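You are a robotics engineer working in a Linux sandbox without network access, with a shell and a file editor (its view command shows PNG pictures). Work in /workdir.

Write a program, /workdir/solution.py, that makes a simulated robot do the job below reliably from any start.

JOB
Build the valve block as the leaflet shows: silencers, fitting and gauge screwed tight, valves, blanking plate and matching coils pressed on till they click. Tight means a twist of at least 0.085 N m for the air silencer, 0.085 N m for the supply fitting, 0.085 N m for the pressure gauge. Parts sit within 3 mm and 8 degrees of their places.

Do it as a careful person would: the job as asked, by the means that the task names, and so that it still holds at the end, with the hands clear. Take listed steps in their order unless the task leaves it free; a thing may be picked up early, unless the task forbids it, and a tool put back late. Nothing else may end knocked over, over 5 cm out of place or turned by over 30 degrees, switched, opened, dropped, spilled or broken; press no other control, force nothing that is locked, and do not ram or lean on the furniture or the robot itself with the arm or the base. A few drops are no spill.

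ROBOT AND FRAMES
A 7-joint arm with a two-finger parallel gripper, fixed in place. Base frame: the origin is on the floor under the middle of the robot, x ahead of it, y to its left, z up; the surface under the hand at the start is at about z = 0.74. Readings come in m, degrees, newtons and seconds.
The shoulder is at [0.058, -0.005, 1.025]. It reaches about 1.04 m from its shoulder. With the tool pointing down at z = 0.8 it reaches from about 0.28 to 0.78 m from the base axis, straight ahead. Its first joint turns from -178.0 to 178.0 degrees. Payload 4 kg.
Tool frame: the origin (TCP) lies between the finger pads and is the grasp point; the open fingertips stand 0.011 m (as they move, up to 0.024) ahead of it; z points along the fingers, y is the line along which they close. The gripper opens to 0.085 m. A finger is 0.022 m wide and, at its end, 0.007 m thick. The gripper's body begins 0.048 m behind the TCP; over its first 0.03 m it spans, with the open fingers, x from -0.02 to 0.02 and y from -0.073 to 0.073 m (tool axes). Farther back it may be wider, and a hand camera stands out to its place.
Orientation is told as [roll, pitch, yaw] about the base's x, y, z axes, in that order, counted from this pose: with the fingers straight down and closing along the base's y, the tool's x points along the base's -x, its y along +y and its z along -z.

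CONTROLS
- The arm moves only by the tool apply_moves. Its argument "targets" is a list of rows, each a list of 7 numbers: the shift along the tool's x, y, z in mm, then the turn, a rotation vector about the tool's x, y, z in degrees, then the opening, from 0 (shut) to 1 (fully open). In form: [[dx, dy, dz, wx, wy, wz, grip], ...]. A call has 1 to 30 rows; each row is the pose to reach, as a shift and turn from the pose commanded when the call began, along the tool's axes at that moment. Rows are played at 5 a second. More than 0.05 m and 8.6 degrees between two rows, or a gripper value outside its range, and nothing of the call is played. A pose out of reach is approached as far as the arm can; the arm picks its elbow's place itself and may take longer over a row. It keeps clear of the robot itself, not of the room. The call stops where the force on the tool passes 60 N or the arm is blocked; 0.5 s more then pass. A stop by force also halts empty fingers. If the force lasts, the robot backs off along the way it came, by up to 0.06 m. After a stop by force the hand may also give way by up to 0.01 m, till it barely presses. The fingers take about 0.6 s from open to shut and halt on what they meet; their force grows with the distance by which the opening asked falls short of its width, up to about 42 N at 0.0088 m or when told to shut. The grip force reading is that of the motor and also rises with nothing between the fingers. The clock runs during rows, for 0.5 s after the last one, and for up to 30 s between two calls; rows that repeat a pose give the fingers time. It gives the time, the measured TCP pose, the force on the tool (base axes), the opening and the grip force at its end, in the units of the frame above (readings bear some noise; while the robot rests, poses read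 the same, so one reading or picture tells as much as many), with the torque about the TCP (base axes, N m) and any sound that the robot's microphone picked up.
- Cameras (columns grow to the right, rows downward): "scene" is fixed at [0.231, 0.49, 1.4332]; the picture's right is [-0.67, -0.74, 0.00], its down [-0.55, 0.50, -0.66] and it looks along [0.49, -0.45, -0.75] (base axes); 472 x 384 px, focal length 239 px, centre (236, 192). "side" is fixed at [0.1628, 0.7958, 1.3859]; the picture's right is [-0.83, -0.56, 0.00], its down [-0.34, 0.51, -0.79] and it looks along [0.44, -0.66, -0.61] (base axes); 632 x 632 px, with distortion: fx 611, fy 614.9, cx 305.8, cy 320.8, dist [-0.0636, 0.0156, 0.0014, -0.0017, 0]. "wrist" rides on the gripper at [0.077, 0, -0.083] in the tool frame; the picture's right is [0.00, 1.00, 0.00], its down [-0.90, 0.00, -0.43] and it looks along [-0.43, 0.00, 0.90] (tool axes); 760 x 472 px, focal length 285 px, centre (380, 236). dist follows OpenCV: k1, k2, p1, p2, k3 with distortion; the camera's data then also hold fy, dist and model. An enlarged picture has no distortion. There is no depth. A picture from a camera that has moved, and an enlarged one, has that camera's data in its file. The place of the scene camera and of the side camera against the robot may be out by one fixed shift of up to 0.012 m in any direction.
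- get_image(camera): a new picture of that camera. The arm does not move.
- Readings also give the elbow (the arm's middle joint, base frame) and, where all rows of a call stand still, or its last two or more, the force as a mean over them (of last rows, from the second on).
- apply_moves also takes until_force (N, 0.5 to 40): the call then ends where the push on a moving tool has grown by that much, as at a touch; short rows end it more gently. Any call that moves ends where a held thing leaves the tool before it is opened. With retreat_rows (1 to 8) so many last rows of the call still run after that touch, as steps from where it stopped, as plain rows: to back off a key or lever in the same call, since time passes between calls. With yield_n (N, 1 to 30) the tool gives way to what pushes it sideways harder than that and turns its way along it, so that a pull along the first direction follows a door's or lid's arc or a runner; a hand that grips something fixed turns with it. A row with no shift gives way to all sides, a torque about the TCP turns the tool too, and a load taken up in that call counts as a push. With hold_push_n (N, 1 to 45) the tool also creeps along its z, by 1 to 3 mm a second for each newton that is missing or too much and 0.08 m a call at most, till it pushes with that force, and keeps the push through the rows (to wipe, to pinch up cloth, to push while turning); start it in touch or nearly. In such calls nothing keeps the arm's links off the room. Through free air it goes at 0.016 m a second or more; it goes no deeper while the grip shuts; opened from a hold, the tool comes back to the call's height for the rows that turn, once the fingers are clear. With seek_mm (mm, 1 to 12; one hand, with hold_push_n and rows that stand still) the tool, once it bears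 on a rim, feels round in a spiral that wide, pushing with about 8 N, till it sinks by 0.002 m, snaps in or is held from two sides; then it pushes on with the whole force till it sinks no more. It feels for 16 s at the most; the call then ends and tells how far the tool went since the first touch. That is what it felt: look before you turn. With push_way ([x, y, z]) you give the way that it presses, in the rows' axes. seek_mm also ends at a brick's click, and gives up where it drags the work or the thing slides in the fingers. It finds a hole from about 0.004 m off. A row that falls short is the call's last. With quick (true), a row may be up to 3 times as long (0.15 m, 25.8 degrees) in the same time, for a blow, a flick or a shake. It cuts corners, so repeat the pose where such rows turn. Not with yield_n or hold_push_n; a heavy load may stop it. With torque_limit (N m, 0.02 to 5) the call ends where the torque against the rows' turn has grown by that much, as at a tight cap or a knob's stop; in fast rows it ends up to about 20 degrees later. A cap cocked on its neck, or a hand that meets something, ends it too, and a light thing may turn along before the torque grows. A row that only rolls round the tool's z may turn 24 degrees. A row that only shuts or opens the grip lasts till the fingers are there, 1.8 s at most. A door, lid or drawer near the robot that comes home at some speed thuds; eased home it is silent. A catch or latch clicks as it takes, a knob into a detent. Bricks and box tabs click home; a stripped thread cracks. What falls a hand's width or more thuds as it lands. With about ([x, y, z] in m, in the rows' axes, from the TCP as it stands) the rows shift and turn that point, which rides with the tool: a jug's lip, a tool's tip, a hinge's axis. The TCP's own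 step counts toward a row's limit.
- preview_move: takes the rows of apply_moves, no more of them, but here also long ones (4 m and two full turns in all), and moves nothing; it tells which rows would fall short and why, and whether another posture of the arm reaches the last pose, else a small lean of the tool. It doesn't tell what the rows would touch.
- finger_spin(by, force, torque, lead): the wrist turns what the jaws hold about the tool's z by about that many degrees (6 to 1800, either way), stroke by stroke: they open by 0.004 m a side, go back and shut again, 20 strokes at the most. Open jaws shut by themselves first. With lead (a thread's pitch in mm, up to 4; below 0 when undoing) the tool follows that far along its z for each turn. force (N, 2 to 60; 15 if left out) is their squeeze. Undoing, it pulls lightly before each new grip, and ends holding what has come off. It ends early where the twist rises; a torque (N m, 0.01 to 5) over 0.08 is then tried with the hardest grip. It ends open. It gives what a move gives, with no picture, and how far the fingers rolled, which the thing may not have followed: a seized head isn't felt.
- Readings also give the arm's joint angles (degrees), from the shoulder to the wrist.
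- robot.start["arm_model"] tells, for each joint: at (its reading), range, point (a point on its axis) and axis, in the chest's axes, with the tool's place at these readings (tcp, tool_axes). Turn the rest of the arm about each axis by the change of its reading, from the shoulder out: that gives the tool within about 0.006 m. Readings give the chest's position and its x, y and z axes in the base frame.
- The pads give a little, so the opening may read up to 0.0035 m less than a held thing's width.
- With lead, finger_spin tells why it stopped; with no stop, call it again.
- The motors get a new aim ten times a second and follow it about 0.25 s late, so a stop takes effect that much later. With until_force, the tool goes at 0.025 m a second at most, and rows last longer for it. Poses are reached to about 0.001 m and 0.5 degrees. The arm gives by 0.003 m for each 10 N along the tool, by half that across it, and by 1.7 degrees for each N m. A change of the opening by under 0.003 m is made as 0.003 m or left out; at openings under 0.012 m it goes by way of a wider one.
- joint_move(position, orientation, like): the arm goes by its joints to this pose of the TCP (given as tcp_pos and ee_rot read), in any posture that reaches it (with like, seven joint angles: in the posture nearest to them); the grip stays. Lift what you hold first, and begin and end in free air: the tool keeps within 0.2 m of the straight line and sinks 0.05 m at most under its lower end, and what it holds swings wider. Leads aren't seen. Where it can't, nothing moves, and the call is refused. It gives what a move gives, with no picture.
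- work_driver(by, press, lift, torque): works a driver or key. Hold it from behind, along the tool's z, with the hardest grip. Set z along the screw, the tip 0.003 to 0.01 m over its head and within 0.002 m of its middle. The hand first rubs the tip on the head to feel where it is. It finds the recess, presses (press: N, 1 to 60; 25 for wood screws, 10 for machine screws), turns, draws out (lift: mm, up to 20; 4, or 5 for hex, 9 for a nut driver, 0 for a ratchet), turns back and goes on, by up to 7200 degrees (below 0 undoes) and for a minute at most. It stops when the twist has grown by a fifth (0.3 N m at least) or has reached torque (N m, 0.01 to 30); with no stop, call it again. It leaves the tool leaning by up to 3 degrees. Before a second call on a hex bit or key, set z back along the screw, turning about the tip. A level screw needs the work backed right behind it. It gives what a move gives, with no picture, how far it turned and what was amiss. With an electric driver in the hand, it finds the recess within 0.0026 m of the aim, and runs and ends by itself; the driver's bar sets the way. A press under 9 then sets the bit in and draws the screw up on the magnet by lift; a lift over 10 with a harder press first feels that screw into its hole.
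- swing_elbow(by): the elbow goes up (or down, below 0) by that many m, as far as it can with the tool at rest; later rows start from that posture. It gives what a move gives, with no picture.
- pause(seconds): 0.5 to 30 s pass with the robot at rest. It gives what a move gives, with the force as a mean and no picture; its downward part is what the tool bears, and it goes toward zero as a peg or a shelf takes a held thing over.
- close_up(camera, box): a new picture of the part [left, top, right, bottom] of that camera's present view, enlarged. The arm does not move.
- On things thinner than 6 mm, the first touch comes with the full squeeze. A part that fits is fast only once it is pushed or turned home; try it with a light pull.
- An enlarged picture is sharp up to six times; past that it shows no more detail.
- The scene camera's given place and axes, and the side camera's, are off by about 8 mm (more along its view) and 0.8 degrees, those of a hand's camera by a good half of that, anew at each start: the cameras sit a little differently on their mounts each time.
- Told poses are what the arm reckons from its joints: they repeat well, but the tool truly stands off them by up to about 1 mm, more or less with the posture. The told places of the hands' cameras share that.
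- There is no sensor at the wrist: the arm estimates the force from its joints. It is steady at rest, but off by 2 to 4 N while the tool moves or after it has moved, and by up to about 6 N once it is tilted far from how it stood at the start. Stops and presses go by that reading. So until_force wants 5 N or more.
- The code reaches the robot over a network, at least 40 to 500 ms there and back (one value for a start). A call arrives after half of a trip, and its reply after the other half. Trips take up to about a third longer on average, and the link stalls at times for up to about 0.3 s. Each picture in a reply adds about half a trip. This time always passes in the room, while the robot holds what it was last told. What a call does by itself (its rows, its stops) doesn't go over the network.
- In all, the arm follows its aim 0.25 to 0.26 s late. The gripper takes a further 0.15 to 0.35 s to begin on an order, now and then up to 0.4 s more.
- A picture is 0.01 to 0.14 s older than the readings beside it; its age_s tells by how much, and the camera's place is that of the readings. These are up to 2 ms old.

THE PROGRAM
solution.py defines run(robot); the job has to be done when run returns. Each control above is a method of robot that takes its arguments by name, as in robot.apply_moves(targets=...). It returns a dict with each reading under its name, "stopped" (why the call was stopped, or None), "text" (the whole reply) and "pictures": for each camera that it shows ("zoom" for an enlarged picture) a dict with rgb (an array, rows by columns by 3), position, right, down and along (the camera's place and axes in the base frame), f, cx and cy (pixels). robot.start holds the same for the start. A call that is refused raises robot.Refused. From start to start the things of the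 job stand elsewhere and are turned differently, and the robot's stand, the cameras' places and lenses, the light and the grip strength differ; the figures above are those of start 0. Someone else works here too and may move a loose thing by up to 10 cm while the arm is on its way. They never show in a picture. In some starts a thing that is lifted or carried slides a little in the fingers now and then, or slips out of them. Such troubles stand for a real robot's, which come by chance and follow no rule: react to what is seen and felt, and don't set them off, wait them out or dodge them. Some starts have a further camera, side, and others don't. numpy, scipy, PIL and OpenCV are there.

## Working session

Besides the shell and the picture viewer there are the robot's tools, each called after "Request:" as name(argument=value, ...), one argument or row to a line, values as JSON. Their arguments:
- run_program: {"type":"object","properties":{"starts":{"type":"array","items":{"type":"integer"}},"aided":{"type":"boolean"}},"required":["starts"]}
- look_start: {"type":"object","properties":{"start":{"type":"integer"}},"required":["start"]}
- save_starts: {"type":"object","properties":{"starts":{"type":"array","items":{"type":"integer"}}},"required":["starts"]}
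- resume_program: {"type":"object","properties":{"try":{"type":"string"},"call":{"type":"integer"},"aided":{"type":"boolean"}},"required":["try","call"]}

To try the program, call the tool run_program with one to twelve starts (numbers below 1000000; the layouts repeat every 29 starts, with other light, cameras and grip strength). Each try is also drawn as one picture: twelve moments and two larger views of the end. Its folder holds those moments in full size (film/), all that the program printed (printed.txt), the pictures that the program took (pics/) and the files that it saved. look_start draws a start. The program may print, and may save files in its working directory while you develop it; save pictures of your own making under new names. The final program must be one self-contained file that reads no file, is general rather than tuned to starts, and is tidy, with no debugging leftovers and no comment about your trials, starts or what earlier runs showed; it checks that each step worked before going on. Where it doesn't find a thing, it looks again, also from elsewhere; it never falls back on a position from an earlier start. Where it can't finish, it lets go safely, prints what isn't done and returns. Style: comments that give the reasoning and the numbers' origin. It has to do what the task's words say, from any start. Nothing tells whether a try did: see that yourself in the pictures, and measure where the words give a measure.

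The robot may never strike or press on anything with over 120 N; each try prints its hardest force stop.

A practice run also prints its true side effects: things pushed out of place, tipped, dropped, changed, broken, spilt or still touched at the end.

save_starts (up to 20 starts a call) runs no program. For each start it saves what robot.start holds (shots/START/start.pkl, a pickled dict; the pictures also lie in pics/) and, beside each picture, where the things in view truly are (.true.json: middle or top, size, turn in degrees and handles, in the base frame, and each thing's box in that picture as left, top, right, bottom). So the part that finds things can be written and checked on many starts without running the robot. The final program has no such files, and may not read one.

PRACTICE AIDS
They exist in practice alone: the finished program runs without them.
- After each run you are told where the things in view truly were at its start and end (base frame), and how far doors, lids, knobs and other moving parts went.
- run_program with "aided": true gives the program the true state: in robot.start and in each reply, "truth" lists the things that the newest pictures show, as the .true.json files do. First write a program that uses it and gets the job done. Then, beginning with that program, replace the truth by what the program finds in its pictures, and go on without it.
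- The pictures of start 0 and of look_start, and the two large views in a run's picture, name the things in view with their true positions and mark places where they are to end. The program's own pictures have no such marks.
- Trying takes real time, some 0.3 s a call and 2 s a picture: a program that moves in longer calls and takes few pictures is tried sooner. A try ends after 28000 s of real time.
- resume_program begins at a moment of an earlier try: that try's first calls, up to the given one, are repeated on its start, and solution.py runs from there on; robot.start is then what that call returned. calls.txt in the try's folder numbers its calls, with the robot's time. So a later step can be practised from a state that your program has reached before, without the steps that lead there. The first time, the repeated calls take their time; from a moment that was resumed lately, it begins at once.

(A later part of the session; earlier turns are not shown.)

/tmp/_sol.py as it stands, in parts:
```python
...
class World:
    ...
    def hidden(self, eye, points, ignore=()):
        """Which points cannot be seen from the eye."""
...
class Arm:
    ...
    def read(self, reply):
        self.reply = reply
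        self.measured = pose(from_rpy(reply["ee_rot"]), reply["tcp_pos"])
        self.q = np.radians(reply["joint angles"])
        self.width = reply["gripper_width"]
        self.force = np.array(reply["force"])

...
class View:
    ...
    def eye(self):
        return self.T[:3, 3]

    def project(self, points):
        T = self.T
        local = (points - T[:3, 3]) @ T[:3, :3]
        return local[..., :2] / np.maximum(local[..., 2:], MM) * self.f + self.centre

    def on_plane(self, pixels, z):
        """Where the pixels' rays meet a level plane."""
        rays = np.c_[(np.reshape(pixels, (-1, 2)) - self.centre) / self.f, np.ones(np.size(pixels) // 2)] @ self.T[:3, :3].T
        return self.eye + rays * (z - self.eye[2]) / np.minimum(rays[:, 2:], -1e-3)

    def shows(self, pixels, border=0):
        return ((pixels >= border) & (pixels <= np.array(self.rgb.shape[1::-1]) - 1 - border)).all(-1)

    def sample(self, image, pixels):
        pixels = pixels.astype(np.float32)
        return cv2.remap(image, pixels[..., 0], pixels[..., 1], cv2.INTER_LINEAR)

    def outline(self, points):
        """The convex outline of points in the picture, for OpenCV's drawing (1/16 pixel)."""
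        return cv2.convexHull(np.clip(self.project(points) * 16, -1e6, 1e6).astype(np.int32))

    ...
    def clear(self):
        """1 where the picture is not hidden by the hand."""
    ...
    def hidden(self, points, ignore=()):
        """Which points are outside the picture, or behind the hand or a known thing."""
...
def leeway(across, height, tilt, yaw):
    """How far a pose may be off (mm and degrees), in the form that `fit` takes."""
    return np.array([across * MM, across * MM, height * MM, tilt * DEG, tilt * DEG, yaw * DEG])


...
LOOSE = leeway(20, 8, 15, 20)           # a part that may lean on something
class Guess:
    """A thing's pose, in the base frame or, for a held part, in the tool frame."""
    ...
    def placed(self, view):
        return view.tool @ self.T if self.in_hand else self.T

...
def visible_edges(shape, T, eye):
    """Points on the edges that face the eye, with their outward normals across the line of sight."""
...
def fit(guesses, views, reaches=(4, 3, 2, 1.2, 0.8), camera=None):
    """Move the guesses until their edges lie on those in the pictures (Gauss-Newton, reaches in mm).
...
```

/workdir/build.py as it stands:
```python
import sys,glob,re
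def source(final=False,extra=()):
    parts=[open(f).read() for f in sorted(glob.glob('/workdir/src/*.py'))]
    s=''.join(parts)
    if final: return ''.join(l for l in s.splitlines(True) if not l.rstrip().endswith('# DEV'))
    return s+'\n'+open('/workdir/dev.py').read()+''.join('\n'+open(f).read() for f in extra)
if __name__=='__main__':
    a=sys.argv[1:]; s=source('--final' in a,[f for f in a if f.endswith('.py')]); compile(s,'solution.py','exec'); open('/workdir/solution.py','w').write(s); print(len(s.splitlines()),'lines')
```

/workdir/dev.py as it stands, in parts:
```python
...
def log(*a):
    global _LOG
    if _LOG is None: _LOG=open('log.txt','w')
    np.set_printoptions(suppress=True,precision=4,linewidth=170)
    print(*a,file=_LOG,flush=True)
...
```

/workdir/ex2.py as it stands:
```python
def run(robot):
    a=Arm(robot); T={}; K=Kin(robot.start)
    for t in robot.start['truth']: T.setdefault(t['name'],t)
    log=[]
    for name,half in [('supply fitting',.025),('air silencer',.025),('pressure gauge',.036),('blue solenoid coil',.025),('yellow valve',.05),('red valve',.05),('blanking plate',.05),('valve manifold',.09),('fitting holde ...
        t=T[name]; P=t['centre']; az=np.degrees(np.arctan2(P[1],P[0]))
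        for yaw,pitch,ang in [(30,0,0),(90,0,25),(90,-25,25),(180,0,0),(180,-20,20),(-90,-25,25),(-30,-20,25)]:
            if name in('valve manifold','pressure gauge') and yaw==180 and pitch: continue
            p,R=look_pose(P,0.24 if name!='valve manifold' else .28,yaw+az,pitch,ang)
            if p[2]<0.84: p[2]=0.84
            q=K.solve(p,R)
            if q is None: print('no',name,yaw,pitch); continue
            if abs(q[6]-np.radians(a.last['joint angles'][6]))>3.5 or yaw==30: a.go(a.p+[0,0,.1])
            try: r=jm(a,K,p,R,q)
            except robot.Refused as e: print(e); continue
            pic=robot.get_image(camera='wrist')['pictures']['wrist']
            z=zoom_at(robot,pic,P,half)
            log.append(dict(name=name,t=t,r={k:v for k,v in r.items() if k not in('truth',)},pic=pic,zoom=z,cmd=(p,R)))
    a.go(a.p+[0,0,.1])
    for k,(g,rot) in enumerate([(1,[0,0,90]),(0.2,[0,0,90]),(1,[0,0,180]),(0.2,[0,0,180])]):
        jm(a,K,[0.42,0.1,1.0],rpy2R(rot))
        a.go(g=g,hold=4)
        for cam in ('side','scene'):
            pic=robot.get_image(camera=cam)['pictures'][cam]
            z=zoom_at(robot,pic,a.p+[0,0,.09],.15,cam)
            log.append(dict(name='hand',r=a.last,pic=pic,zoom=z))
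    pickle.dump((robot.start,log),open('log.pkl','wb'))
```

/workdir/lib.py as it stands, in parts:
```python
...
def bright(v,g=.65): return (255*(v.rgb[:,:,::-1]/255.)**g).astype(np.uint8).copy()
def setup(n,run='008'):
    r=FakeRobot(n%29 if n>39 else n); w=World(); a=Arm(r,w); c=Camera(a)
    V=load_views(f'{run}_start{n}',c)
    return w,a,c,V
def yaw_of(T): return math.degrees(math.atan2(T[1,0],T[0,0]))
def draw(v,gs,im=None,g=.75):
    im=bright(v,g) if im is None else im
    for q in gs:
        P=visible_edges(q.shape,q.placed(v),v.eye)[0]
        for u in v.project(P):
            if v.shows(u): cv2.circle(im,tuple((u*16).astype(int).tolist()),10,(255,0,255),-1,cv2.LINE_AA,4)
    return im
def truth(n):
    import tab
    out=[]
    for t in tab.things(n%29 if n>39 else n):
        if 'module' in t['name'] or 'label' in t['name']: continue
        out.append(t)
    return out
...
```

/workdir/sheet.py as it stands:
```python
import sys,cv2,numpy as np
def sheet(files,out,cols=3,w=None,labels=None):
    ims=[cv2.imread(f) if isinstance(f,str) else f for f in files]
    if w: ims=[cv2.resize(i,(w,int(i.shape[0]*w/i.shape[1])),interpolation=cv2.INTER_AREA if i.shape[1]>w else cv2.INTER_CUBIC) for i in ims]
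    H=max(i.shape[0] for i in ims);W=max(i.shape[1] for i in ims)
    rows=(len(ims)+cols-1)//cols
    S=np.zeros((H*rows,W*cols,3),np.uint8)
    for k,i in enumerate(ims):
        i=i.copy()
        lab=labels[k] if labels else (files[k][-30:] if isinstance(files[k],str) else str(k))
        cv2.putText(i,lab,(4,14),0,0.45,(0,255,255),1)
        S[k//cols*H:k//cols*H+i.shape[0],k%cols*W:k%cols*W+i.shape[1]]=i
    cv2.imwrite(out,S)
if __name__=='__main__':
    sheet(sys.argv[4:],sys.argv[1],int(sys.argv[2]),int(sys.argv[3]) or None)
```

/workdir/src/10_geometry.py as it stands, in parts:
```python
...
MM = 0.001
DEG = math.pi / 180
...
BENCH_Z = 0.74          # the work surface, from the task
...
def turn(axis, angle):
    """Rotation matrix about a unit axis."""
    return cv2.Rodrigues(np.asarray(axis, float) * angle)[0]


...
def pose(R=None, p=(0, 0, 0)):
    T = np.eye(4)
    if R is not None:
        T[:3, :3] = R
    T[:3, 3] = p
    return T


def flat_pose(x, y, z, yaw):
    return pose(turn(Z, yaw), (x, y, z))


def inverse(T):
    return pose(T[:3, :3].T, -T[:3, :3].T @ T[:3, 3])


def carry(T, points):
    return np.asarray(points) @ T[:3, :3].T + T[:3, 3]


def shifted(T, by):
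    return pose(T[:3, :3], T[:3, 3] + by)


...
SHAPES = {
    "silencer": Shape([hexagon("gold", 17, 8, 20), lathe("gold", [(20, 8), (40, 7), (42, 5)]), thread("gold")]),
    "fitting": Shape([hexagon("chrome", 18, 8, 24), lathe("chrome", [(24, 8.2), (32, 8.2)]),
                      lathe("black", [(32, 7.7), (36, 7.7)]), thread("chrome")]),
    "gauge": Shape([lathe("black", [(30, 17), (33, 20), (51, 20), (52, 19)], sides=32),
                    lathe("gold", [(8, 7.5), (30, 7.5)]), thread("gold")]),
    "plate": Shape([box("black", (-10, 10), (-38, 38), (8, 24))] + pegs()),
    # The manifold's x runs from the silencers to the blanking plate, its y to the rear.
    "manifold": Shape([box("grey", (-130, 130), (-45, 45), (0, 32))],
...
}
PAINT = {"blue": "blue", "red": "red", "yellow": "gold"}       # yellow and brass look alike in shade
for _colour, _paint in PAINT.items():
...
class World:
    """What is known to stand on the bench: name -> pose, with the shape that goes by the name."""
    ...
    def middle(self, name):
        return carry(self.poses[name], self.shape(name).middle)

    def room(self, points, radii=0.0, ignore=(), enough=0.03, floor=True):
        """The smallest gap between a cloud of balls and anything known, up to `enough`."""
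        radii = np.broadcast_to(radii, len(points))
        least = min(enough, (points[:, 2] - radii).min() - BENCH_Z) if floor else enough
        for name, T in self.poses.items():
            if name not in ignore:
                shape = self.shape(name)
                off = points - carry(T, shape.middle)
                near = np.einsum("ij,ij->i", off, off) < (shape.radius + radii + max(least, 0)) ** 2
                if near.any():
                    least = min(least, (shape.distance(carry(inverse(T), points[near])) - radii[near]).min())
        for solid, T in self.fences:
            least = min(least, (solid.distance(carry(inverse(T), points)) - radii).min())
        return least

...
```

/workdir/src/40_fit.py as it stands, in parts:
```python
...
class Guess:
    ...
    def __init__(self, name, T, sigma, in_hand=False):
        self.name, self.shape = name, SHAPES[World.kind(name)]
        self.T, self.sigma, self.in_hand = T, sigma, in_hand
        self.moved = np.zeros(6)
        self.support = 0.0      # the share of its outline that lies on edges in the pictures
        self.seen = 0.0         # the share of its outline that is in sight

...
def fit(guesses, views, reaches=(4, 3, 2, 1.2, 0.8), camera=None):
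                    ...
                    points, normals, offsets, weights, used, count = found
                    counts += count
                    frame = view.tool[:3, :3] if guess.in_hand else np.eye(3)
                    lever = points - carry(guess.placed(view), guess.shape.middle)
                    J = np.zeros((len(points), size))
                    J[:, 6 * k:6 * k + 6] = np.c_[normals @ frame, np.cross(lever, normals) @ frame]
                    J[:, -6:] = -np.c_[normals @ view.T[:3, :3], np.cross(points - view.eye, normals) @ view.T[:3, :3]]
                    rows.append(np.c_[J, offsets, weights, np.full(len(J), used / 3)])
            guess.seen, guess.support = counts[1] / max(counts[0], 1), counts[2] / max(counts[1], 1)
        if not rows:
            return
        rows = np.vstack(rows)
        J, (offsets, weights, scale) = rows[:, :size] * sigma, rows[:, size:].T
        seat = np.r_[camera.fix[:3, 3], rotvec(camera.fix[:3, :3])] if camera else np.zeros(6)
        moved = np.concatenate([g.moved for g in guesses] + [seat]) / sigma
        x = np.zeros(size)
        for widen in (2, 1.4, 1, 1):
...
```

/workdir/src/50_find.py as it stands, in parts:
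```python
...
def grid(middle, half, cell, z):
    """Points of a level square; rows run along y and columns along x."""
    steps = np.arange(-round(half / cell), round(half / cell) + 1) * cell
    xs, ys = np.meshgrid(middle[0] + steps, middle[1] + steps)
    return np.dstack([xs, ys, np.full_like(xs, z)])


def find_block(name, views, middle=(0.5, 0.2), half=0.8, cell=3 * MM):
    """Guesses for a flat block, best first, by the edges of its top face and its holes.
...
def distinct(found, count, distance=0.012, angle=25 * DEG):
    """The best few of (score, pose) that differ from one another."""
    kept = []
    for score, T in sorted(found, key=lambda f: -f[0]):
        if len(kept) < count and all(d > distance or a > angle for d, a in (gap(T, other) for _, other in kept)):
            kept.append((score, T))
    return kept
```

```bash
cd /workdir && cat >> src/50_find.py <<'EOF'


def find_leaflet(bench, views):
    """The leaflet stands somewhere about the middle of the bench, facing the front."""
    guesses = [Guess("leaflet", bench @ flat_pose(x, y, 0, 0), leeway(30, 0.2, 0.05, 3))
               for x in np.arange(-0.15, 0.16, 0.025) for y in np.arange(0, 0.11, 0.02)]
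    for guess in guesses:
        fit([guess], views, (15, 10, 6, 3))
    return max(guesses, key=lambda g: g.support * g.seen)


def attitudes(kind):
    """The ways a part can rest, as rotations before its turn about the vertical, likeliest first."""
    if kind == "silencer":
        return [turn(X, a * DEG) for a in (94, 0, 180)]
    if kind == "fitting":
        return [turn(X, a * DEG) for a in (90, 0, 180)]
    if kind == "gauge":
        return [turn(X, a * DEG) for a in (90, 66, 0, 180)]
    if kind == "plate":
        return [turn(Y, a * DEG) for a in (0, 90, 180, 45)]
    if kind.endswith("coil"):
        return [turn(X, a * DEG) for a in (0, 90, 180)]
    return [turn(Y, a * DEG) for a in (90, -90, 0, 55, -55, 112, -112)] + [turn(X, a * DEG) for a in (90, -90)]


def evidence(view, plane, paints, name):
    """For each paint and point of the plane: +1 where the picture shows it, -1 where not, 0 if unknown.

    Nothing is known behind the hand, the leaflet and the other parts, and bare metal cannot be
    told on top of the grey and white blocks.
    """
    world, pixels = view.camera.world, view.project(plane)
    masks = {True: view.clear(), False: np.ones(view.rgb.shape[:2], np.float32)}
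    for other, T in world.poses.items():
        for solid in world.shape(other).solids if other != name else ():
            grown = solid.corners + 1.5 * MM * np.sign(solid.corners - solid.corners.mean(0))
            cv2.fillConvexPoly(masks[other not in BLOCKS], view.outline(carry(T, grown)), 0, shift=4)
    known, off_blocks = view.sample(masks[True], pixels), view.sample(masks[False], pixels)
    maps = []
    for paint in paints:
        seen = view.sample(view.paints()[paint], pixels)
        if paint == "chrome":       # it may also mirror the bench or something dark
            seen = seen + 0.35 * view.sample(view.paints()["bench"], pixels) + 0.5 * view.sample(view.paints()["black"], pixels)
        maps.append((2 * seen - 1) * known * (off_blocks if paint == "chrome" else 1))
    return np.dstack(maps).astype(np.float32), known


def stencil(shape, T, eye, paints, cell):
    """How the part looks from the eye, laid onto the bench round the foot of its middle.

    One layer for each paint; the first also has a negative border, where that paint has to end.
    """
    reach = math.ceil(1.5 * shape.radius / cell) + 3
    labels = np.zeros((2 * reach + 1, 2 * reach + 1), np.uint8)

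    def onto_bench(points):
        return (eye + (points - eye) * (BENCH_Z - eye[2]) / (points[..., 2:] - eye[2]))[..., :2]

    origin = onto_bench(carry(T, shape.middle))
    for solid in sorted(shape.solids, key=lambda s: -np.linalg.norm(carry(T, s.corners.mean(0)) - eye)):
        corners = ((onto_bench(carry(T, solid.corners)) - origin) / cell + reach) * 16
        cv2.fillConvexPoly(labels, cv2.convexHull(corners.astype(np.int32)), 1 + paints.index(solid.paint), shift=4)
    layers = np.dstack([labels == 1 + k for k in range(len(paints))]).astype(np.float32)
    layers[..., 0] -= (cv2.dilate(labels, np.ones((5, 5))) > 0) & (labels == 0)
    return layers / np.abs(layers).sum()


def paints_of(shape):
    return list(dict.fromkeys(solid.paint for solid in shape.solids))


def likely_spots(name, views, middle, half, count):
    """Places on the bench where the part's main paint shows."""
    shape, world, cell = SHAPES[World.kind(name)], views[0].camera.world, 2 * MM
    plane = grid(middle, half, cell, BENCH_Z + 15 * MM)
    paints, total, weight = paints_of(shape), 0, 0
    for view in views:
        maps, known = evidence(view, plane, paints, name)
        total, weight = total + np.maximum(maps[..., 0], 0), weight + known
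        if name == "fitting":       # its black collar shows on any ground
            total = total + 2 * np.maximum(maps[..., 1], 0)
    score = cv2.GaussianBlur(total / np.maximum(weight, 1) * world.on_bench(plane), (0, 0), 0.3 * shape.radius / cell)
    spots = []
    for _ in range(count):
        _, peak, _, at = cv2.minMaxLoc(score)
        if peak < 0.1:
            break
        spots.append(plane[at[1], at[0]])
        cv2.circle(score, at, int(shape.radius / cell), 0, -1)
    return spots


def match_part(name, views, spot, cell=1.5 * MM):
    """(score, pose) for each way the part may rest near the spot, by its paints in all the pictures."""
    kind = World.kind(name)
    shape = SHAPES[kind]
    paints, slack = paints_of(shape), round(0.8 * shape.radius / cell)
    lifts, laid = np.arange(0, 37, 4) * MM, []
    for view in views:
        # The picture is laid onto the bench round the spot; a part that lies higher shows farther out.
        drift = (spot - view.eye)[:2] / (view.eye[2] - spot[2])
        reach = math.ceil(1.5 * shape.radius / cell) + 3 + slack + math.ceil(np.abs(drift).max() * 0.06 / cell)
        maps, known = evidence(view, grid(spot[:2] + drift * (spot[2] - BENCH_Z), reach * cell, cell, BENCH_Z), paints, name)
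        if view.shows(view.project(spot)) and known[reach - slack:reach + slack, reach - slack:reach + slack].mean() > 0.25:
            laid.append((view, maps, drift))
    found = []
    for rank, attitude in enumerate(attitudes(kind) if laid else ()):
        is_round = abs(attitude[2, 2]) > 0.99 and shape.radius < 0.035
        for yaw in [0] if is_round else np.arange(0, 360, 15) * DEG:
            R = turn(Z, yaw) @ attitude
            resting = BENCH_Z - ((shape.corners - shape.middle) @ R[2]).min()
            T = pose(R, np.r_[spot[:2], resting] - R @ shape.middle)
            scores = np.zeros((len(lifts), 2 * slack + 1, 2 * slack + 1))
            for view, maps, drift in laid:
                fits = cv2.matchTemplate(maps, stencil(shape, T, view.eye, paints, cell), cv2.TM_CCORR)
                for k, lift in enumerate(lifts):
                    centre = (len(fits) - 1) / 2 + drift * (resting + lift - spot[2]) / cell
                    scores[k] += cv2.getRectSubPix(fits, scores.shape[1:], tuple(centre)) / len(laid) - 0.5 * lift / len(laid)
            k, row, column = np.unravel_index(scores.argmax(), scores.shape)
            found.append((scores.max() - 0.003 * rank, shifted(T, [(column - slack) * cell, (row - slack) * cell, lifts[k]])))
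    return found


def paint_score(guess, views):
    """How well the part's paints agree with the pictures, from -1 to 1."""
    paints, cell, scores = paints_of(guess.shape), 1 * MM, []
    for view in views:
        T = guess.placed(view)
        layers = stencil(guess.shape, T, view.eye, paints, cell)
        foot = view.on_plane(view.project(carry(T, guess.shape.middle)), BENCH_Z)[0]
        maps, known = evidence(view, grid(foot, len(layers) // 2 * cell, cell, BENCH_Z), paints, guess.name)
        scores.append(((layers * maps).sum(), (np.abs(layers).sum(2) * known).sum()))
    total, weight = np.sum(scores, axis=0)
    return total / max(weight, 1)


def find_part(name, views, middle, half, spots=4):
    """The best guess for a part within `half` of `middle`, and its score; 1 would be a perfect match."""
    found = [f for spot in likely_spots(name, views, middle, half, spots) for f in match_part(name, views, spot)]
    best = (-1, None)
    for rough, T in distinct(found, 6):
        if rough > max(0.25, best[0] - 0.25):
            guess = Guess(name, T, LOOSE)
            near = [v for v in views if v.shows(v.project(carry(T, guess.shape.middle)))]
            fit([guess], near, (5, 4, 3, 2, 1.2, 0.8))
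            score = (paint_score(guess, near) + guess.support) / 2
            if score > best[0]:
                best = (score, guess)
    return best
EOF
python3 - <<'EOF'
s=open('/workdir/src/10_geometry.py').read()
s=s.replace('''PAINT = {''','''BLOCKS = ("manifold", "fitting holder", "valve holder")
PAINT = {''')
s=s.replace('''    def room(self, points, radii=0.0''','''    def on_bench(self, points, border=0.0):
        local = carry(inverse(self.bench), points)
        return (np.abs(local[..., :2]) < SHAPES["bench"].corners.max(0)[:2] - border).all(-1)

    def room(self, points, radii=0.0''')
open('/workdir/src/10_geometry.py','w').write(s)
EOF
cat >> lib.py <<'EOF'
TN={'silencer':'air silencer','fitting':'supply fitting','gauge':'pressure gauge','plate':'blanking plate','manifold':'valve manifold'}
def tname(name):
    k=World.kind(name); return TN.get(k,k.replace(' coil',' solenoid coil'))
def err(g,tr):
    m=carry(g.T,g.shape.middle); c=[t for t in tr if t['name']==tname(g.name)]
    if not c: return 'no truth',m.round(3)
    t=min(c,key=lambda t:np.linalg.norm(m-t['centre']))
    return ((m-t['centre'])/MM).round(1).tolist(),round(math.degrees(math.acos(g.T[2,2]))),t['tilt']
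EOF
cat > t.py <<'EOF'
from lib import *
cal=pickle.load(open('cal008.pkl','rb')); ims=[]; out={}
for n in map(int,sys.argv[1:]):
    w,a,c,V=setup(n); c.bench_colour=np.array([{3:1.1,21:1.11}.get(n,1.03),1,{0:.78,3:.77,21:.76}.get(n,.82)])
    c.fix=cal[n][0]; w.poses=dict(cal[n][1]); wide=V[0:21:7]; tiles=[v for i,v in enumerate(V[:21]) if i%7]
    b=find_block('bench',wide,half=1.3,cell=8*MM)[0][1]; fit([b],wide,(15,10,6,4)); w.bench=b.T if b.T[:2,1]@b.T[:2,3]>0 else b.T@flat_pose(0,0,0,math.pi)
    t=time.time(); l=find_leaflet(w.bench,wide); w.poses['leaflet']=l.T; print(n,'leaflet',(inverse(w.bench)@l.T)[:2,3],round(yaw_of(l.T),1),round(l.support,2),round(time.time()-t,1))
    tr=truth(n); G=[]
    for name in ['blue valve','red valve','yellow valve','plate','gauge','blue coil','red coil','yellow coil','silencer 1','silencer 2','fitting']:
        t=time.time(); s,g=find_part(name,tiles,w.bench[:2,3],0.6)
        if g: w.poses[name]=g.T; G.append(g); print('  ',name,round(s,2),round(g.support,2),err(g,tr),round(time.time()-t,1))
        else: print('  ',name,'none')
    out[n]=(w.bench,w.poses,c.bench_colour)
    ims.append(draw(V[7],G+[l,b]))
    pickle.dump(out[n],open(f'world008_{n}.pkl','wb'))
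sheet(ims,'v/a.png',2)
EOF
python3 t.py 0 10
```

```text
0 leaflet [-0.0103  0.051 ] -90.0 0.76 1.9
   blue valve 0.75 0.75 ([1.6, -1.6, -0.9], 87, 90) 17.5
   red valve 0.74 0.72 ([2.5, -1.1, -3.1], 105, 102) 20.4
   yellow valve 0.71 0.64 ([19.6, 1.2, -2.8], 104, 90) 21.1
   plate 0.78 0.85 ([1.7, -1.4, -4.5], 1, 0) 8.4
   gauge 0.86 0.89 ([0.6, -1.2, -1.1], 89, 90) 3.3
   blue coil 0.78 0.89 ([0.5, -1.2, -0.2], 1, 0) 1.2
   red coil 0.66 0.85 ([0.2, -1.4, 0.0], 1, 0) 1.1
   yellow coil 0.41 0.4 ([15.9, 331.1, -1.5], 115, 0) 3.0
   silencer 1 0.73 0.71 ([1.2, -1.4, -1.6], 94, 94) 1.1
   silencer 2 0.37 0.54 ([360.1, -705.6, 6.7], 80, 94) 0.9
   fitting 0.4 0.47 ([398.3, -357.0, 11.9], 111, 90) 2.1
10 leaflet [-0.0595  0.047 ] -93.2 0.85 1.8
   blue valve 0.74 0.69 ([0.2, -1.2, -1.9], 96, 90) 15.6
   red valve 0.7 0.78 ([-0.4, -1.1, 0.3], 70, 73) 16.2
   yellow valve 0.8 0.76 ([-0.0, -1.8, -0.8], 87, 90) 19.3
   plate 0.74 0.8 ([149.4, 661.8, 0.5], 10, 0) 5.5
   gauge 0.83 0.96 ([-0.6, -1.6, -0.3], 90, 90) 3.1
   blue coil 0.84 1.0 ([-0.6, -1.1, 0.4], 0, 0) 1.6
   red coil 0.78 0.98 ([-0.7, -1.1, 0.4], 0, 0) 1.7
   yellow coil 0.38 0.37 ([45.2, 242.4, 0.5], 95, 0) 2.6
   silencer 1 0.82 0.82 ([-0.4, -1.9, -0.3], 93, 94) 1.4
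   silencer 2 0.41 0.58 ([-53.9, -242.0, 13.9], 178, 94) 1.2
   fitting 0.46 0.64 ([318.9, -406.7, 4.9], 86, 90) 1.6
```

```bash
cd /workdir && cat >> lib.py <<'EOF'
def paintmap(v):
    p=v.paints(); col={'blue':(255,80,0),'red':(0,0,255),'gold':(0,220,255),'black':(60,0,60),'bench':(90,110,120),'chrome':(255,255,255)}
    return np.clip(sum(p[k][...,None]*np.array(c) for k,c in col.items()),0,255).astype(np.uint8)
EOF
cat > t2.py <<'EOF'
from lib import *
cal=pickle.load(open('cal008.pkl','rb')); ims=[]
for n,ids in ((0,(8,9,10)),(10,(9,12,10))):
    w,a,c,V=setup(n); c.fix=cal[n][0]; w.bench,w.poses,c.bench_colour=pickle.load(open(f'world008_{n}.pkl','rb'))
    G=[Guess(k,T,LOOSE) for k,T in w.poses.items()]
    ims+=[draw(V[i],G) for i in ids]+[paintmap(V[i]) for i in ids]
sheet(ims,'v/a.png',3,520)
EOF
python3 t2.py
```

```text
(no output)
```

View /workdir/v/a.png

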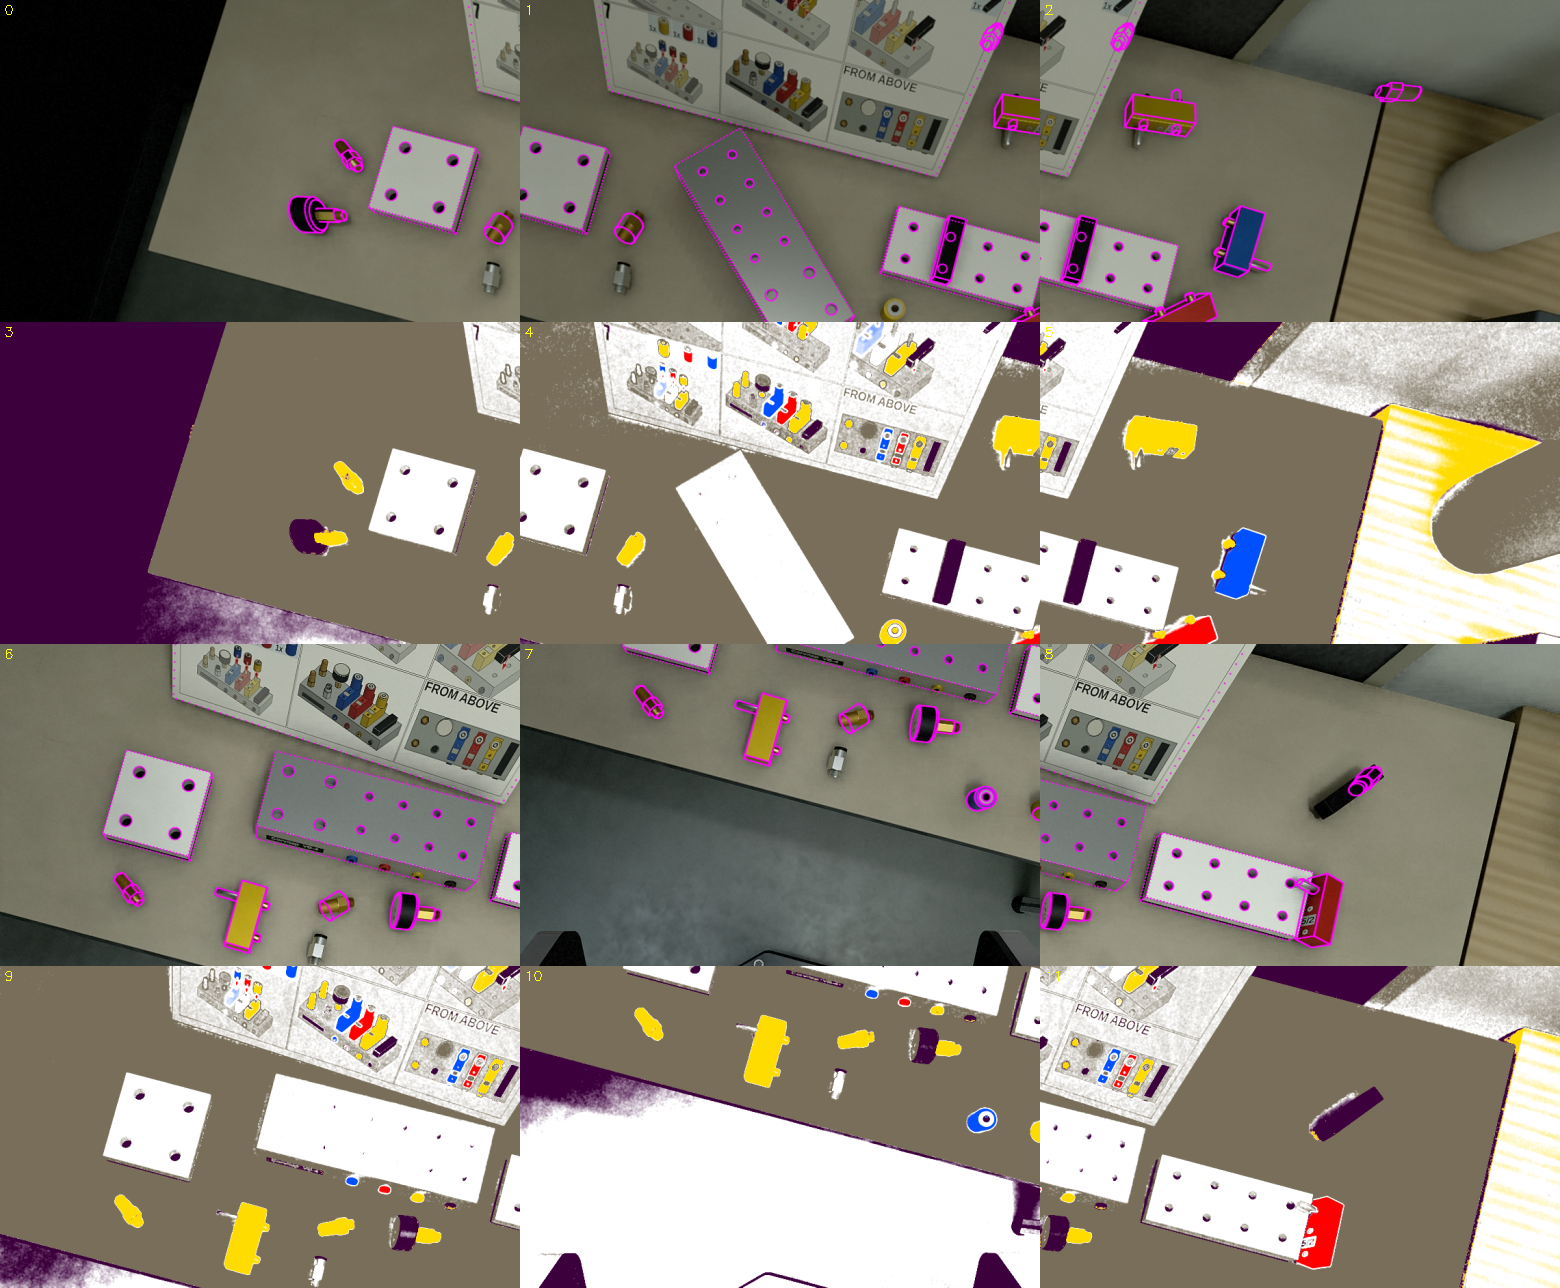

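```bash
cd /workdir && python3 - <<'EOF'
s=open('src/50_find.py').read()
i=s.index('def evidence(')
s=s[:i]+'''def evidence(view, plane, paints, name):
    """For each paint and point of the plane: +1 where the picture shows it, -1 where not, 0 if unknown.

    Nothing is known behind the hand, the leaflet and the other parts.  Bare metal cannot be told
    on the grey and white blocks, and beyond the bench's edge only blue and red can.
    """
    world, pixels = view.camera.world, view.project(plane)
    known, off_blocks, on_bench = view.clear(), np.ones_like(view.clear()), np.zeros_like(view.clear())
    cv2.fillConvexPoly(on_bench, view.outline(carry(world.bench, SHAPES["bench"].corners * [0.995, 0.99, 1])), 1, shift=4)
    for other, T in world.poses.items():
        for solid in world.shape(other).solids if other != name else ():
            grown = solid.corners + 1.5 * MM * np.sign(solid.corners - solid.corners.mean(0))
            cv2.fillConvexPoly(off_blocks if other in BLOCKS else known, view.outline(carry(T, grown)), 0, shift=4)
    known, off_blocks, on_bench = (view.sample(mask, pixels) for mask in (known, off_blocks, on_bench))
    maps = []
    for paint in paints:
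        seen = view.sample(view.paints()[paint], pixels)
        if paint == "chrome":       # it may also mirror the bench or something dark
            seen = seen + 0.25 * view.sample(view.paints()["bench"], pixels) + 0.6 * view.sample(view.paints()["black"], pixels)
        maps.append((2 * seen - 1) * known * (off_blocks if paint == "chrome" else 1) * (1 if paint in ("blue", "red") else on_bench))
    return np.dstack(maps).astype(np.float32), known


def stencil(shape, T, eye, paints, cell):
    """How the part looks from the eye, laid onto the bench round the foot of its middle.

    One layer for each paint; the first also has a negative border, where that paint has to end.
    Small pieces weigh more than their area, since stem and pegs tell which way round a part is.
    """
    reach = math.ceil(1.4 * shape.radius / cell) + 2
    labels = np.zeros((2 * reach + 1, 2 * reach + 1), np.uint8)

    def onto_bench(points):
        return (eye + (points - eye) * (BENCH_Z - eye[2]) / (points[..., 2:] - eye[2]))[..., :2]

    origin, local_eye = onto_bench(carry(T, shape.middle)), carry(inverse(T), eye)
    table = np.zeros((len(shape.solids) + 1, len(paints)), np.float32)
    for k in np.argsort([-np.linalg.norm(np.maximum(0, np.maximum(s.corners.min(0) - local_eye, local_eye - s.corners.max(0))))
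                         for s in shape.solids]):
        solid = shape.solids[k]
        corners = ((onto_bench(carry(T, solid.corners)) - origin) / cell + reach) * 16
        cv2.fillConvexPoly(labels, cv2.convexHull(corners.astype(np.int32)), int(k) + 1, shift=4, lineType=4)
        table[k + 1, paints.index(solid.paint)] = (shape.solids[0].hull.area / solid.hull.area) ** 0.4
    layers, border = table[labels], 2 * round(3 * MM / cell) + 1
    layers[..., 0] -= (cv2.dilate(labels, np.ones((border, border))) > 0) & (labels == 0)
    return layers / np.abs(layers).sum()


def paints_of(shape):
    return list(dict.fromkeys(solid.paint for solid in shape.solids))


def likely_spots(name, views, middle, half):
    """Places on the bench where the part's main paint shows."""
    shape, world, cell = SHAPES[World.kind(name)], views[0].camera.world, 2 * MM
    plane = grid(middle, half, cell, BENCH_Z + 15 * MM)
    paints, total, weight = paints_of(shape), 0, 0
    for view in views:
        maps, known = evidence(view, plane, paints, name)
        total, weight = total + np.maximum(maps[..., 0], 0), weight + known
        if name == "fitting":       # its black collar shows on any ground
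            total = total + 2 * np.maximum(maps[..., 1], 0)
    score = cv2.GaussianBlur(total / np.maximum(weight, 1) * world.on_bench(plane), (0, 0), 0.3 * shape.radius / cell)
    spots, least = [], max(0.05, 0.4 * score.max())
    while score.max() > least and len(spots) < 8:
        at = cv2.minMaxLoc(score)[3]
        spots.append(plane[at[1], at[0]])
        cv2.circle(score, at, int(shape.radius / cell), 0, -1)
    return spots


def match_part(name, views, spot):
    """(score, pose) for each way the part may rest near the spot, by its paints in all the pictures."""
    kind = World.kind(name)
    shape = SHAPES[kind]
    paints, cell, slack = paints_of(shape), shape.radius / 20, 14
    lifts, laid = np.arange(0, 37, 4) * MM, []
    for view in views:
        if view.shows(view.project(spot)):
            # The picture is laid onto the bench round the spot; a part that lies higher shows farther out.
            drift = (spot - view.eye)[:2] / (view.eye[2] - spot[2])
            reach = 31 + slack + math.ceil(np.abs(drift).max() * 0.05 / cell)
            maps, known = evidence(view, grid(spot[:2] + drift * (spot[2] - BENCH_Z), reach * cell, cell, BENCH_Z), paints, name)
            laid.append((known[reach - 25:reach + 26, reach - 25:reach + 26].mean(), view, maps, drift))
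    chosen = []
    for share, view, maps, drift in sorted(laid, key=lambda entry: -entry[0]):      # the fullest picture from each place
        if share > 0.25 and all(np.linalg.norm(view.eye - other.eye) > 0.02 for other, _, _ in chosen):
            chosen.append((view, maps, drift))
    found = []
    for rank, attitude in enumerate(attitudes(kind) if chosen else ()):
        is_round = abs(attitude[2, 2]) > 0.99 and shape.radius < 0.04
        for yaw in [0] if is_round else np.arange(0, 180 if kind == "plate" and rank % 2 == 0 else 360, 15) * DEG:
            R = turn(Z, yaw) @ attitude
            resting = BENCH_Z - ((shape.corners - shape.middle) @ R[2]).min()
            T = pose(R, np.r_[spot[:2], resting] - R @ shape.middle)
            scores = np.zeros((len(lifts), 2 * slack + 1, 2 * slack + 1)) - 1.5 * lifts[:, None, None]
            for view, maps, drift in chosen:
                fits = cv2.matchTemplate(maps, stencil(shape, T, view.eye, paints, cell), cv2.TM_CCORR)
                for k, lift in enumerate(lifts):
                    centre = (len(fits) - 1) / 2 + drift * (resting + lift - spot[2]) / cell
                    scores[k] += cv2.getRectSubPix(fits, scores.shape[1:], tuple(centre)) / len(chosen)
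            k, row, column = np.unravel_index(scores.argmax(), scores.shape)
            found.append((scores.max() - 0.01 * rank, shifted(T, [(column - slack) * cell, (row - slack) * cell, lifts[k]])))
    return found


def paint_score(guess, views):
    """How well the part's paints agree with the pictures, from -1 to 1."""
    paints, cell, scores = paints_of(guess.shape), 0.8 * MM, [(0, 0)]
    for view in views:
        T = guess.placed(view)
        layers = stencil(guess.shape, T, view.eye, paints, cell)
        foot = view.on_plane(view.project(carry(T, guess.shape.middle)), BENCH_Z)[0]
        maps, known = evidence(view, grid(foot, len(layers) // 2 * cell, cell, BENCH_Z), paints, guess.name)
        scores.append(((layers * maps).sum(), (np.abs(layers).sum(2) * known).sum()))
    total, weight = np.sum(scores, axis=0)
    return total / max(weight, 0.7)


def rate(guess, views, reaches=(5, 4, 3, 2, 1.2, 0.8)):
    """Fit the guess to the pictures that show it and score it; 1 would be a perfect match."""
    views = [v for v in views if v.shows(v.project(carry(guess.placed(v), guess.shape.middle)))]
    fit([guess], views, reaches)
    guess.score = (paint_score(guess, views) + guess.support) / 2
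    return guess


def find_part(name, views, middle, half):
    """The best guess for a part within `half` of `middle`, or None."""
    found = [f for spot in likely_spots(name, views, middle, half) for f in match_part(name, views, spot)]
    found = distinct(found, 8)
    guesses = [rate(Guess(name, T, LOOSE), views) for rough, T in found if rough > max(0.15, found[0][0] - 0.15)]
    log(name, [(round(r, 2), round(g.score, 2), round(g.support, 2), carry(g.T, g.shape.middle).round(3).tolist(), round(math.degrees(math.acos(g.T[2, 2])))) for (r, _), g in zip(found, guesses)][:VERBOSE])  # DEV
    return max(guesses, key=lambda g: g.score, default=None)
'''
open('src/50_find.py','w').write(s)
s=open('src/40_fit.py').read()
s=s.replace('''        self.seen = 0.0 ''','''        self.score = 0.0
        self.seen = 0.0 ''').replace("guess.seen, guess.support = counts[1] / max(counts[0], 1), counts[2] / max(counts[1], 1)","guess.seen, guess.support = float(counts[1] / max(counts[0], 1)), float(counts[2] / max(counts[1], 1))")
open('src/40_fit.py','w').write(s)
s=open('t.py').read()
s=s.replace("s,g=find_part","g=find_part").replace("round(s,2),","round(g.score,2),").replace("from lib import *","from lib import *\nimport lib; lib.log=lambda *a:0")
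open('t.py','w').write(s)
EOF
echo "VERBOSE=3" >> dev.py; python3 t.py 0 10 3
```

```text
0 leaflet [-0.0103  0.051 ] -90.0 0.76 1.8
   blue valve 0.72 0.75 ([1.6, -1.7, -0.8], 86, 90) 3.5
   red valve 0.72 0.71 ([2.5, -1.1, -3.1], 105, 102) 3.2
   yellow valve 0.68 0.63 ([19.7, 1.4, -3.0], 104, 90) 6.7
   plate 0.79 0.85 ([1.7, -1.4, -4.5], 1, 0) 4.4
   gauge 0.83 0.87 ([0.6, -1.2, -1.1], 89, 90) 1.3
   blue coil 0.83 0.89 ([0.5, -1.2, -0.2], 1, 0) 1.3
   red coil 0.68 0.86 ([0.2, -1.4, 0.0], 1, 0) 1.3
   yellow coil 0.77 0.93 ([0.6, -1.0, 0.1], 1, 0) 2.9
   silencer 1 0.88 0.88 ([0.2, -1.9, -0.4], 91, 94) 1.7
   silencer 2 0.77 0.74 ([1.1, -1.4, -1.6], 94, 94) 1.1
   fitting 0.32 0.21 ([342.5, 125.7, 32.6], 88, 90) 2.9
10 leaflet [-0.0595  0.047 ] -93.2 0.85 1.8
   blue valve 0.71 0.68 ([0.2, -1.3, -2.0], 96, 90) 4.6
   red valve 0.71 0.83 ([-0.2, -1.1, -0.1], 71, 73) 4.3
   yellow valve 0.77 0.76 ([-0.0, -1.8, -0.8], 87, 90) 5.5
   plate 0.78 0.79 ([-1.9, -1.4, -0.9], 3, 0) 2.6
   gauge 0.84 0.94 ([-0.6, -1.6, -0.3], 90, 90) 2.3
   blue coil 0.79 1.0 ([-0.6, -1.1, 0.4], 0, 0) 1.4
   red coil 0.77 0.98 ([-0.7, -1.1, 0.4], 0, 0) 1.3
   yellow coil 0.8 0.97 ([-0.2, -1.9, 0.4], 1, 0) 2.8
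   silencer 1 0.91 0.95 ([-0.3, -1.9, 0.2], 93, 94) 2.0
   silencer 2 0.85 0.83 ([-0.4, -1.9, -0.3], 93, 94) 1.6
   fitting 0.41 0.41 ([355.4, 285.5, 20.8], 87, 90) 2.6
3 leaflet [-0.0085  0.0521] -87.8 0.68 2.2
   blue valve 0.58 0.7 ([-0.1, -0.6, -0.1], 3, 0) 4.3
   red valve 0.48 0.62 ([1.6, -0.9, -5.4], 14, 0) 5.1
   yellow valve 0.68 0.6 ([0.4, -1.0, -2.1], 89, 90) 6.6
   plate 0.77 0.79 ([2.2, -4.7, -7.9], 23, 0) 2.1
   gauge 0.62 0.78 ([-0.1, -1.9, -0.5], 92, 90) 1.3
   blue coil 0.74 0.85 ([-0.6, -1.3, -0.5], 2, 0) 1.1
   red coil 0.62 0.9 ([-0.2, -1.1, -2.1], 176, 0) 1.4
   yellow coil 0.76 0.86 ([-0.1, -1.2, 0.5], 2, 0) 3.0
   silencer 1 0.82 0.78 ([0.6, -1.9, -0.3], 94, 94) 1.2
   silencer 2 0.8 0.71 ([0.2, -1.7, -0.9], 91, 94) 0.9
   fitting 0.35 0.33 ([378.7, 49.2, 8.6], 92, 90) 3.2
```

```bash
cd /workdir && cat > t2.py <<'EOF'
from lib import *
cal=pickle.load(open('cal008.pkl','rb')); ims=[]
n=0
w,a,c,V=setup(n); c.fix=cal[n][0]; w.bench,w.poses,c.bench_colour=pickle.load(open(f'world008_{n}.pkl','rb'))
tiles=[v for i,v in enumerate(V[:21]) if i%7]
del w.poses['fitting']
for sp in likely_spots('fitting',tiles,w.bench[:2,3],.6): print(sp, [round(s,2) for s,T in distinct(match_part('fitting',tiles,sp),3)])
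import lib; lib.VERBOSE=8
find_part('yellow valve',tiles,w.middle('yellow valve'),.1)
find_part('fitting',tiles,(0.548,0.348),.05)
for name in ('blue valve','plate','red valve','yellow valve'):
    m=w.middle(name); vs=sorted(V[26:],key=lambda v:np.linalg.norm(v.project(m)-[380,236]))[:2]
    g=find_part(name,vs,m,.05); print(name,g.score,g.support,err(g,truth(n)))
    for v in vs:
        im=bright(v,.6); P=visible_edges(g.shape,g.T,v.eye)[0]; P=P[~v.hidden(P,[name])]
        for u in v.project(P)[::2]: cv2.circle(im,tuple((u*16).astype(int).tolist()),10,(255,0,255),-1,cv2.LINE_AA,4)
        ims.append(im[36:436,180:580])
sheet(ims,'v/a.png',4)
EOF
python3 t2.py
```

```text
[0.8926 0.4657 0.755 ] [np.float64(0.35), np.float64(0.35), np.float64(0.35)]
[0.8746 0.4637 0.755 ] [np.float64(0.34), np.float64(0.33), np.float64(0.32)]
[0.9106 0.4697 0.755 ] [np.float64(0.38), np.float64(0.34), np.float64(0.32)]
[0.8566 0.4577 0.755 ] [np.float64(0.19), np.float64(0.18), np.float64(0.17)]
[0.9246 0.4817 0.755 ] [np.float64(0.37), np.float64(0.34), np.float64(0.3)]
[ 0.9486 -0.0043  0.755 ] [np.float64(0.16), np.float64(0.14), np.float64(0.13)]
[0.8386 0.4497 0.755 ] [np.float64(0.17), np.float64(0.16), np.float64(0.14)]
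[0.5466 0.3457 0.755 ] [np.float64(0.23), np.float64(0.19), np.float64(0.15)]
yellow valve [(np.float64(0.56), np.float64(0.67), 0.63, [0.881, -0.078, 0.747], 105), (np.float64(0.54), np.float64(0.67), 0.63, [0.881, -0.079, 0.747], 105), (np.float64(0.52), np.float64(0.62), 0.61, [0.869, -0.08, 0.755], 54), (np.float64(0.52), np.float64(0.65), 0.62, [0.864, -0.082, 0.748], 90), (np.float64(0.52), np.float64(0.54), 0.46, [0.883, -0.079, 0.75], 86), (np.float64(0.52), np.float64(0.59), 0.52, [0.883, -0.079, 0.75], 86), (np.float64(0.49), np.float64(0.65), 0.62, [0.864, -0.081, 0.748], 91), (np.float64(0.45), np.float64(0.6), 0.57, [0.868, -0.08, 0.764], 2)]
fitting [(np.float64(0.24), np.float64(0.43), 0.58, [0.55, 0.349, 0.744], 81), (np.float64(0.18), np.float64(0.45), 0.61, [0.548, 0.345, 0.748], 91), (np.float64(0.15), np.float64(0.36), 0.45, [0.544, 0.347, 0.747], 169)]
blue valve [(np.float64(0.53), np.float64(0.71), 0.71, [0.744, -0.22, 0.748], 94), (np.float64(0.48), np.float64(0.64), 0.65, [0.743, -0.22, 0.748], 94), (np.float64(0.41), np.float64(0.59), 0.52, [0.744, -0.221, 0.756], 65), (np.float64(0.39), np.float64(0.6), 0.57, [0.744, -0.219, 0.756], 55)]
blue valve 0.7104463415976285 0.7129361470545149 ([0.5, -1.0, -2.4], 94, 90)
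plate [(np.float64(0.65), np.float64(0.85), 0.87, [0.678, -0.023, 0.756], 0), (np.float64(0.63), np.float64(0.76), 0.69, [0.678, -0.026, 0.758], 36), (np.float64(0.61), np.float64(0.83), 0.83, [0.678, -0.021, 0.758], 36), (np.float64(0.6), np.float64(0.62), 0.65, [0.677, -0.025, 0.762], 65), (np.float64(0.6), np.float64(0.66), 0.73, [0.677, -0.022, 0.762], 63)]
plate 0.8527863409838478 0.8725490196084679 ([0.3, -1.4, -3.2], 0, 0)
red valve [(np.float64(0.55), np.float64(0.75), 0.73, [0.626, -0.169, 0.749], 105), (np.float64(0.52), np.float64(0.58), 0.52, [0.628, -0.166, 0.761], 47), (np.float64(0.51), np.float64(0.59), 0.5, [0.628, -0.167, 0.761], 47), (np.float64(0.5), np.float64(0.67), 0.65, [0.626, -0.169, 0.749], 105), (np.float64(0.48), np.float64(0.75), 0.73, [0.626, -0.169, 0.749], 105), (np.float64(0.46), np.float64(0.6), 0.59, [0.64, -0.157, 0.754], 75), (np.float64(0.46), np.float64(0.53), 0.48, [0.64, -0.157, 0.757], 66), (np.float64(0.45), np.float64(0.6), 0.6, [0.64, -0.157, 0.754], 74)]
red valve 0.7530811649416707 0.7349341492824489 ([0.9, -0.8, -2.4], 105, 102)
yellow valve [(np.float64(0.56), np.float64(0.8), 0.83, [0.863, -0.081, 0.747], 91), (np.float64(0.49), np.float64(0.7), 0.72, [0.863, -0.081, 0.747], 91), (np.float64(0.48), np.float64(0.48), 0.41, [0.885, -0.078, 0.749], 88), (np.float64(0.46), np.float64(0.55), 0.48, [0.864, -0.079, 0.755], 54), (np.float64(0.46), np.float64(0.47), 0.39, [0.885, -0.078, 0.749], 87), (np.float64(0.45), np.float64(0.58), 0.49, [0.864, -0.08, 0.755], 53), (np.float64(0.43), np.float64(0.44), 0.33, [0.882, -0.081, 0.754], 114)]
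yellow valve 0.7996007519703285 0.832331965905576 ([0.8, -0.6, -2.8], 91, 90)
```

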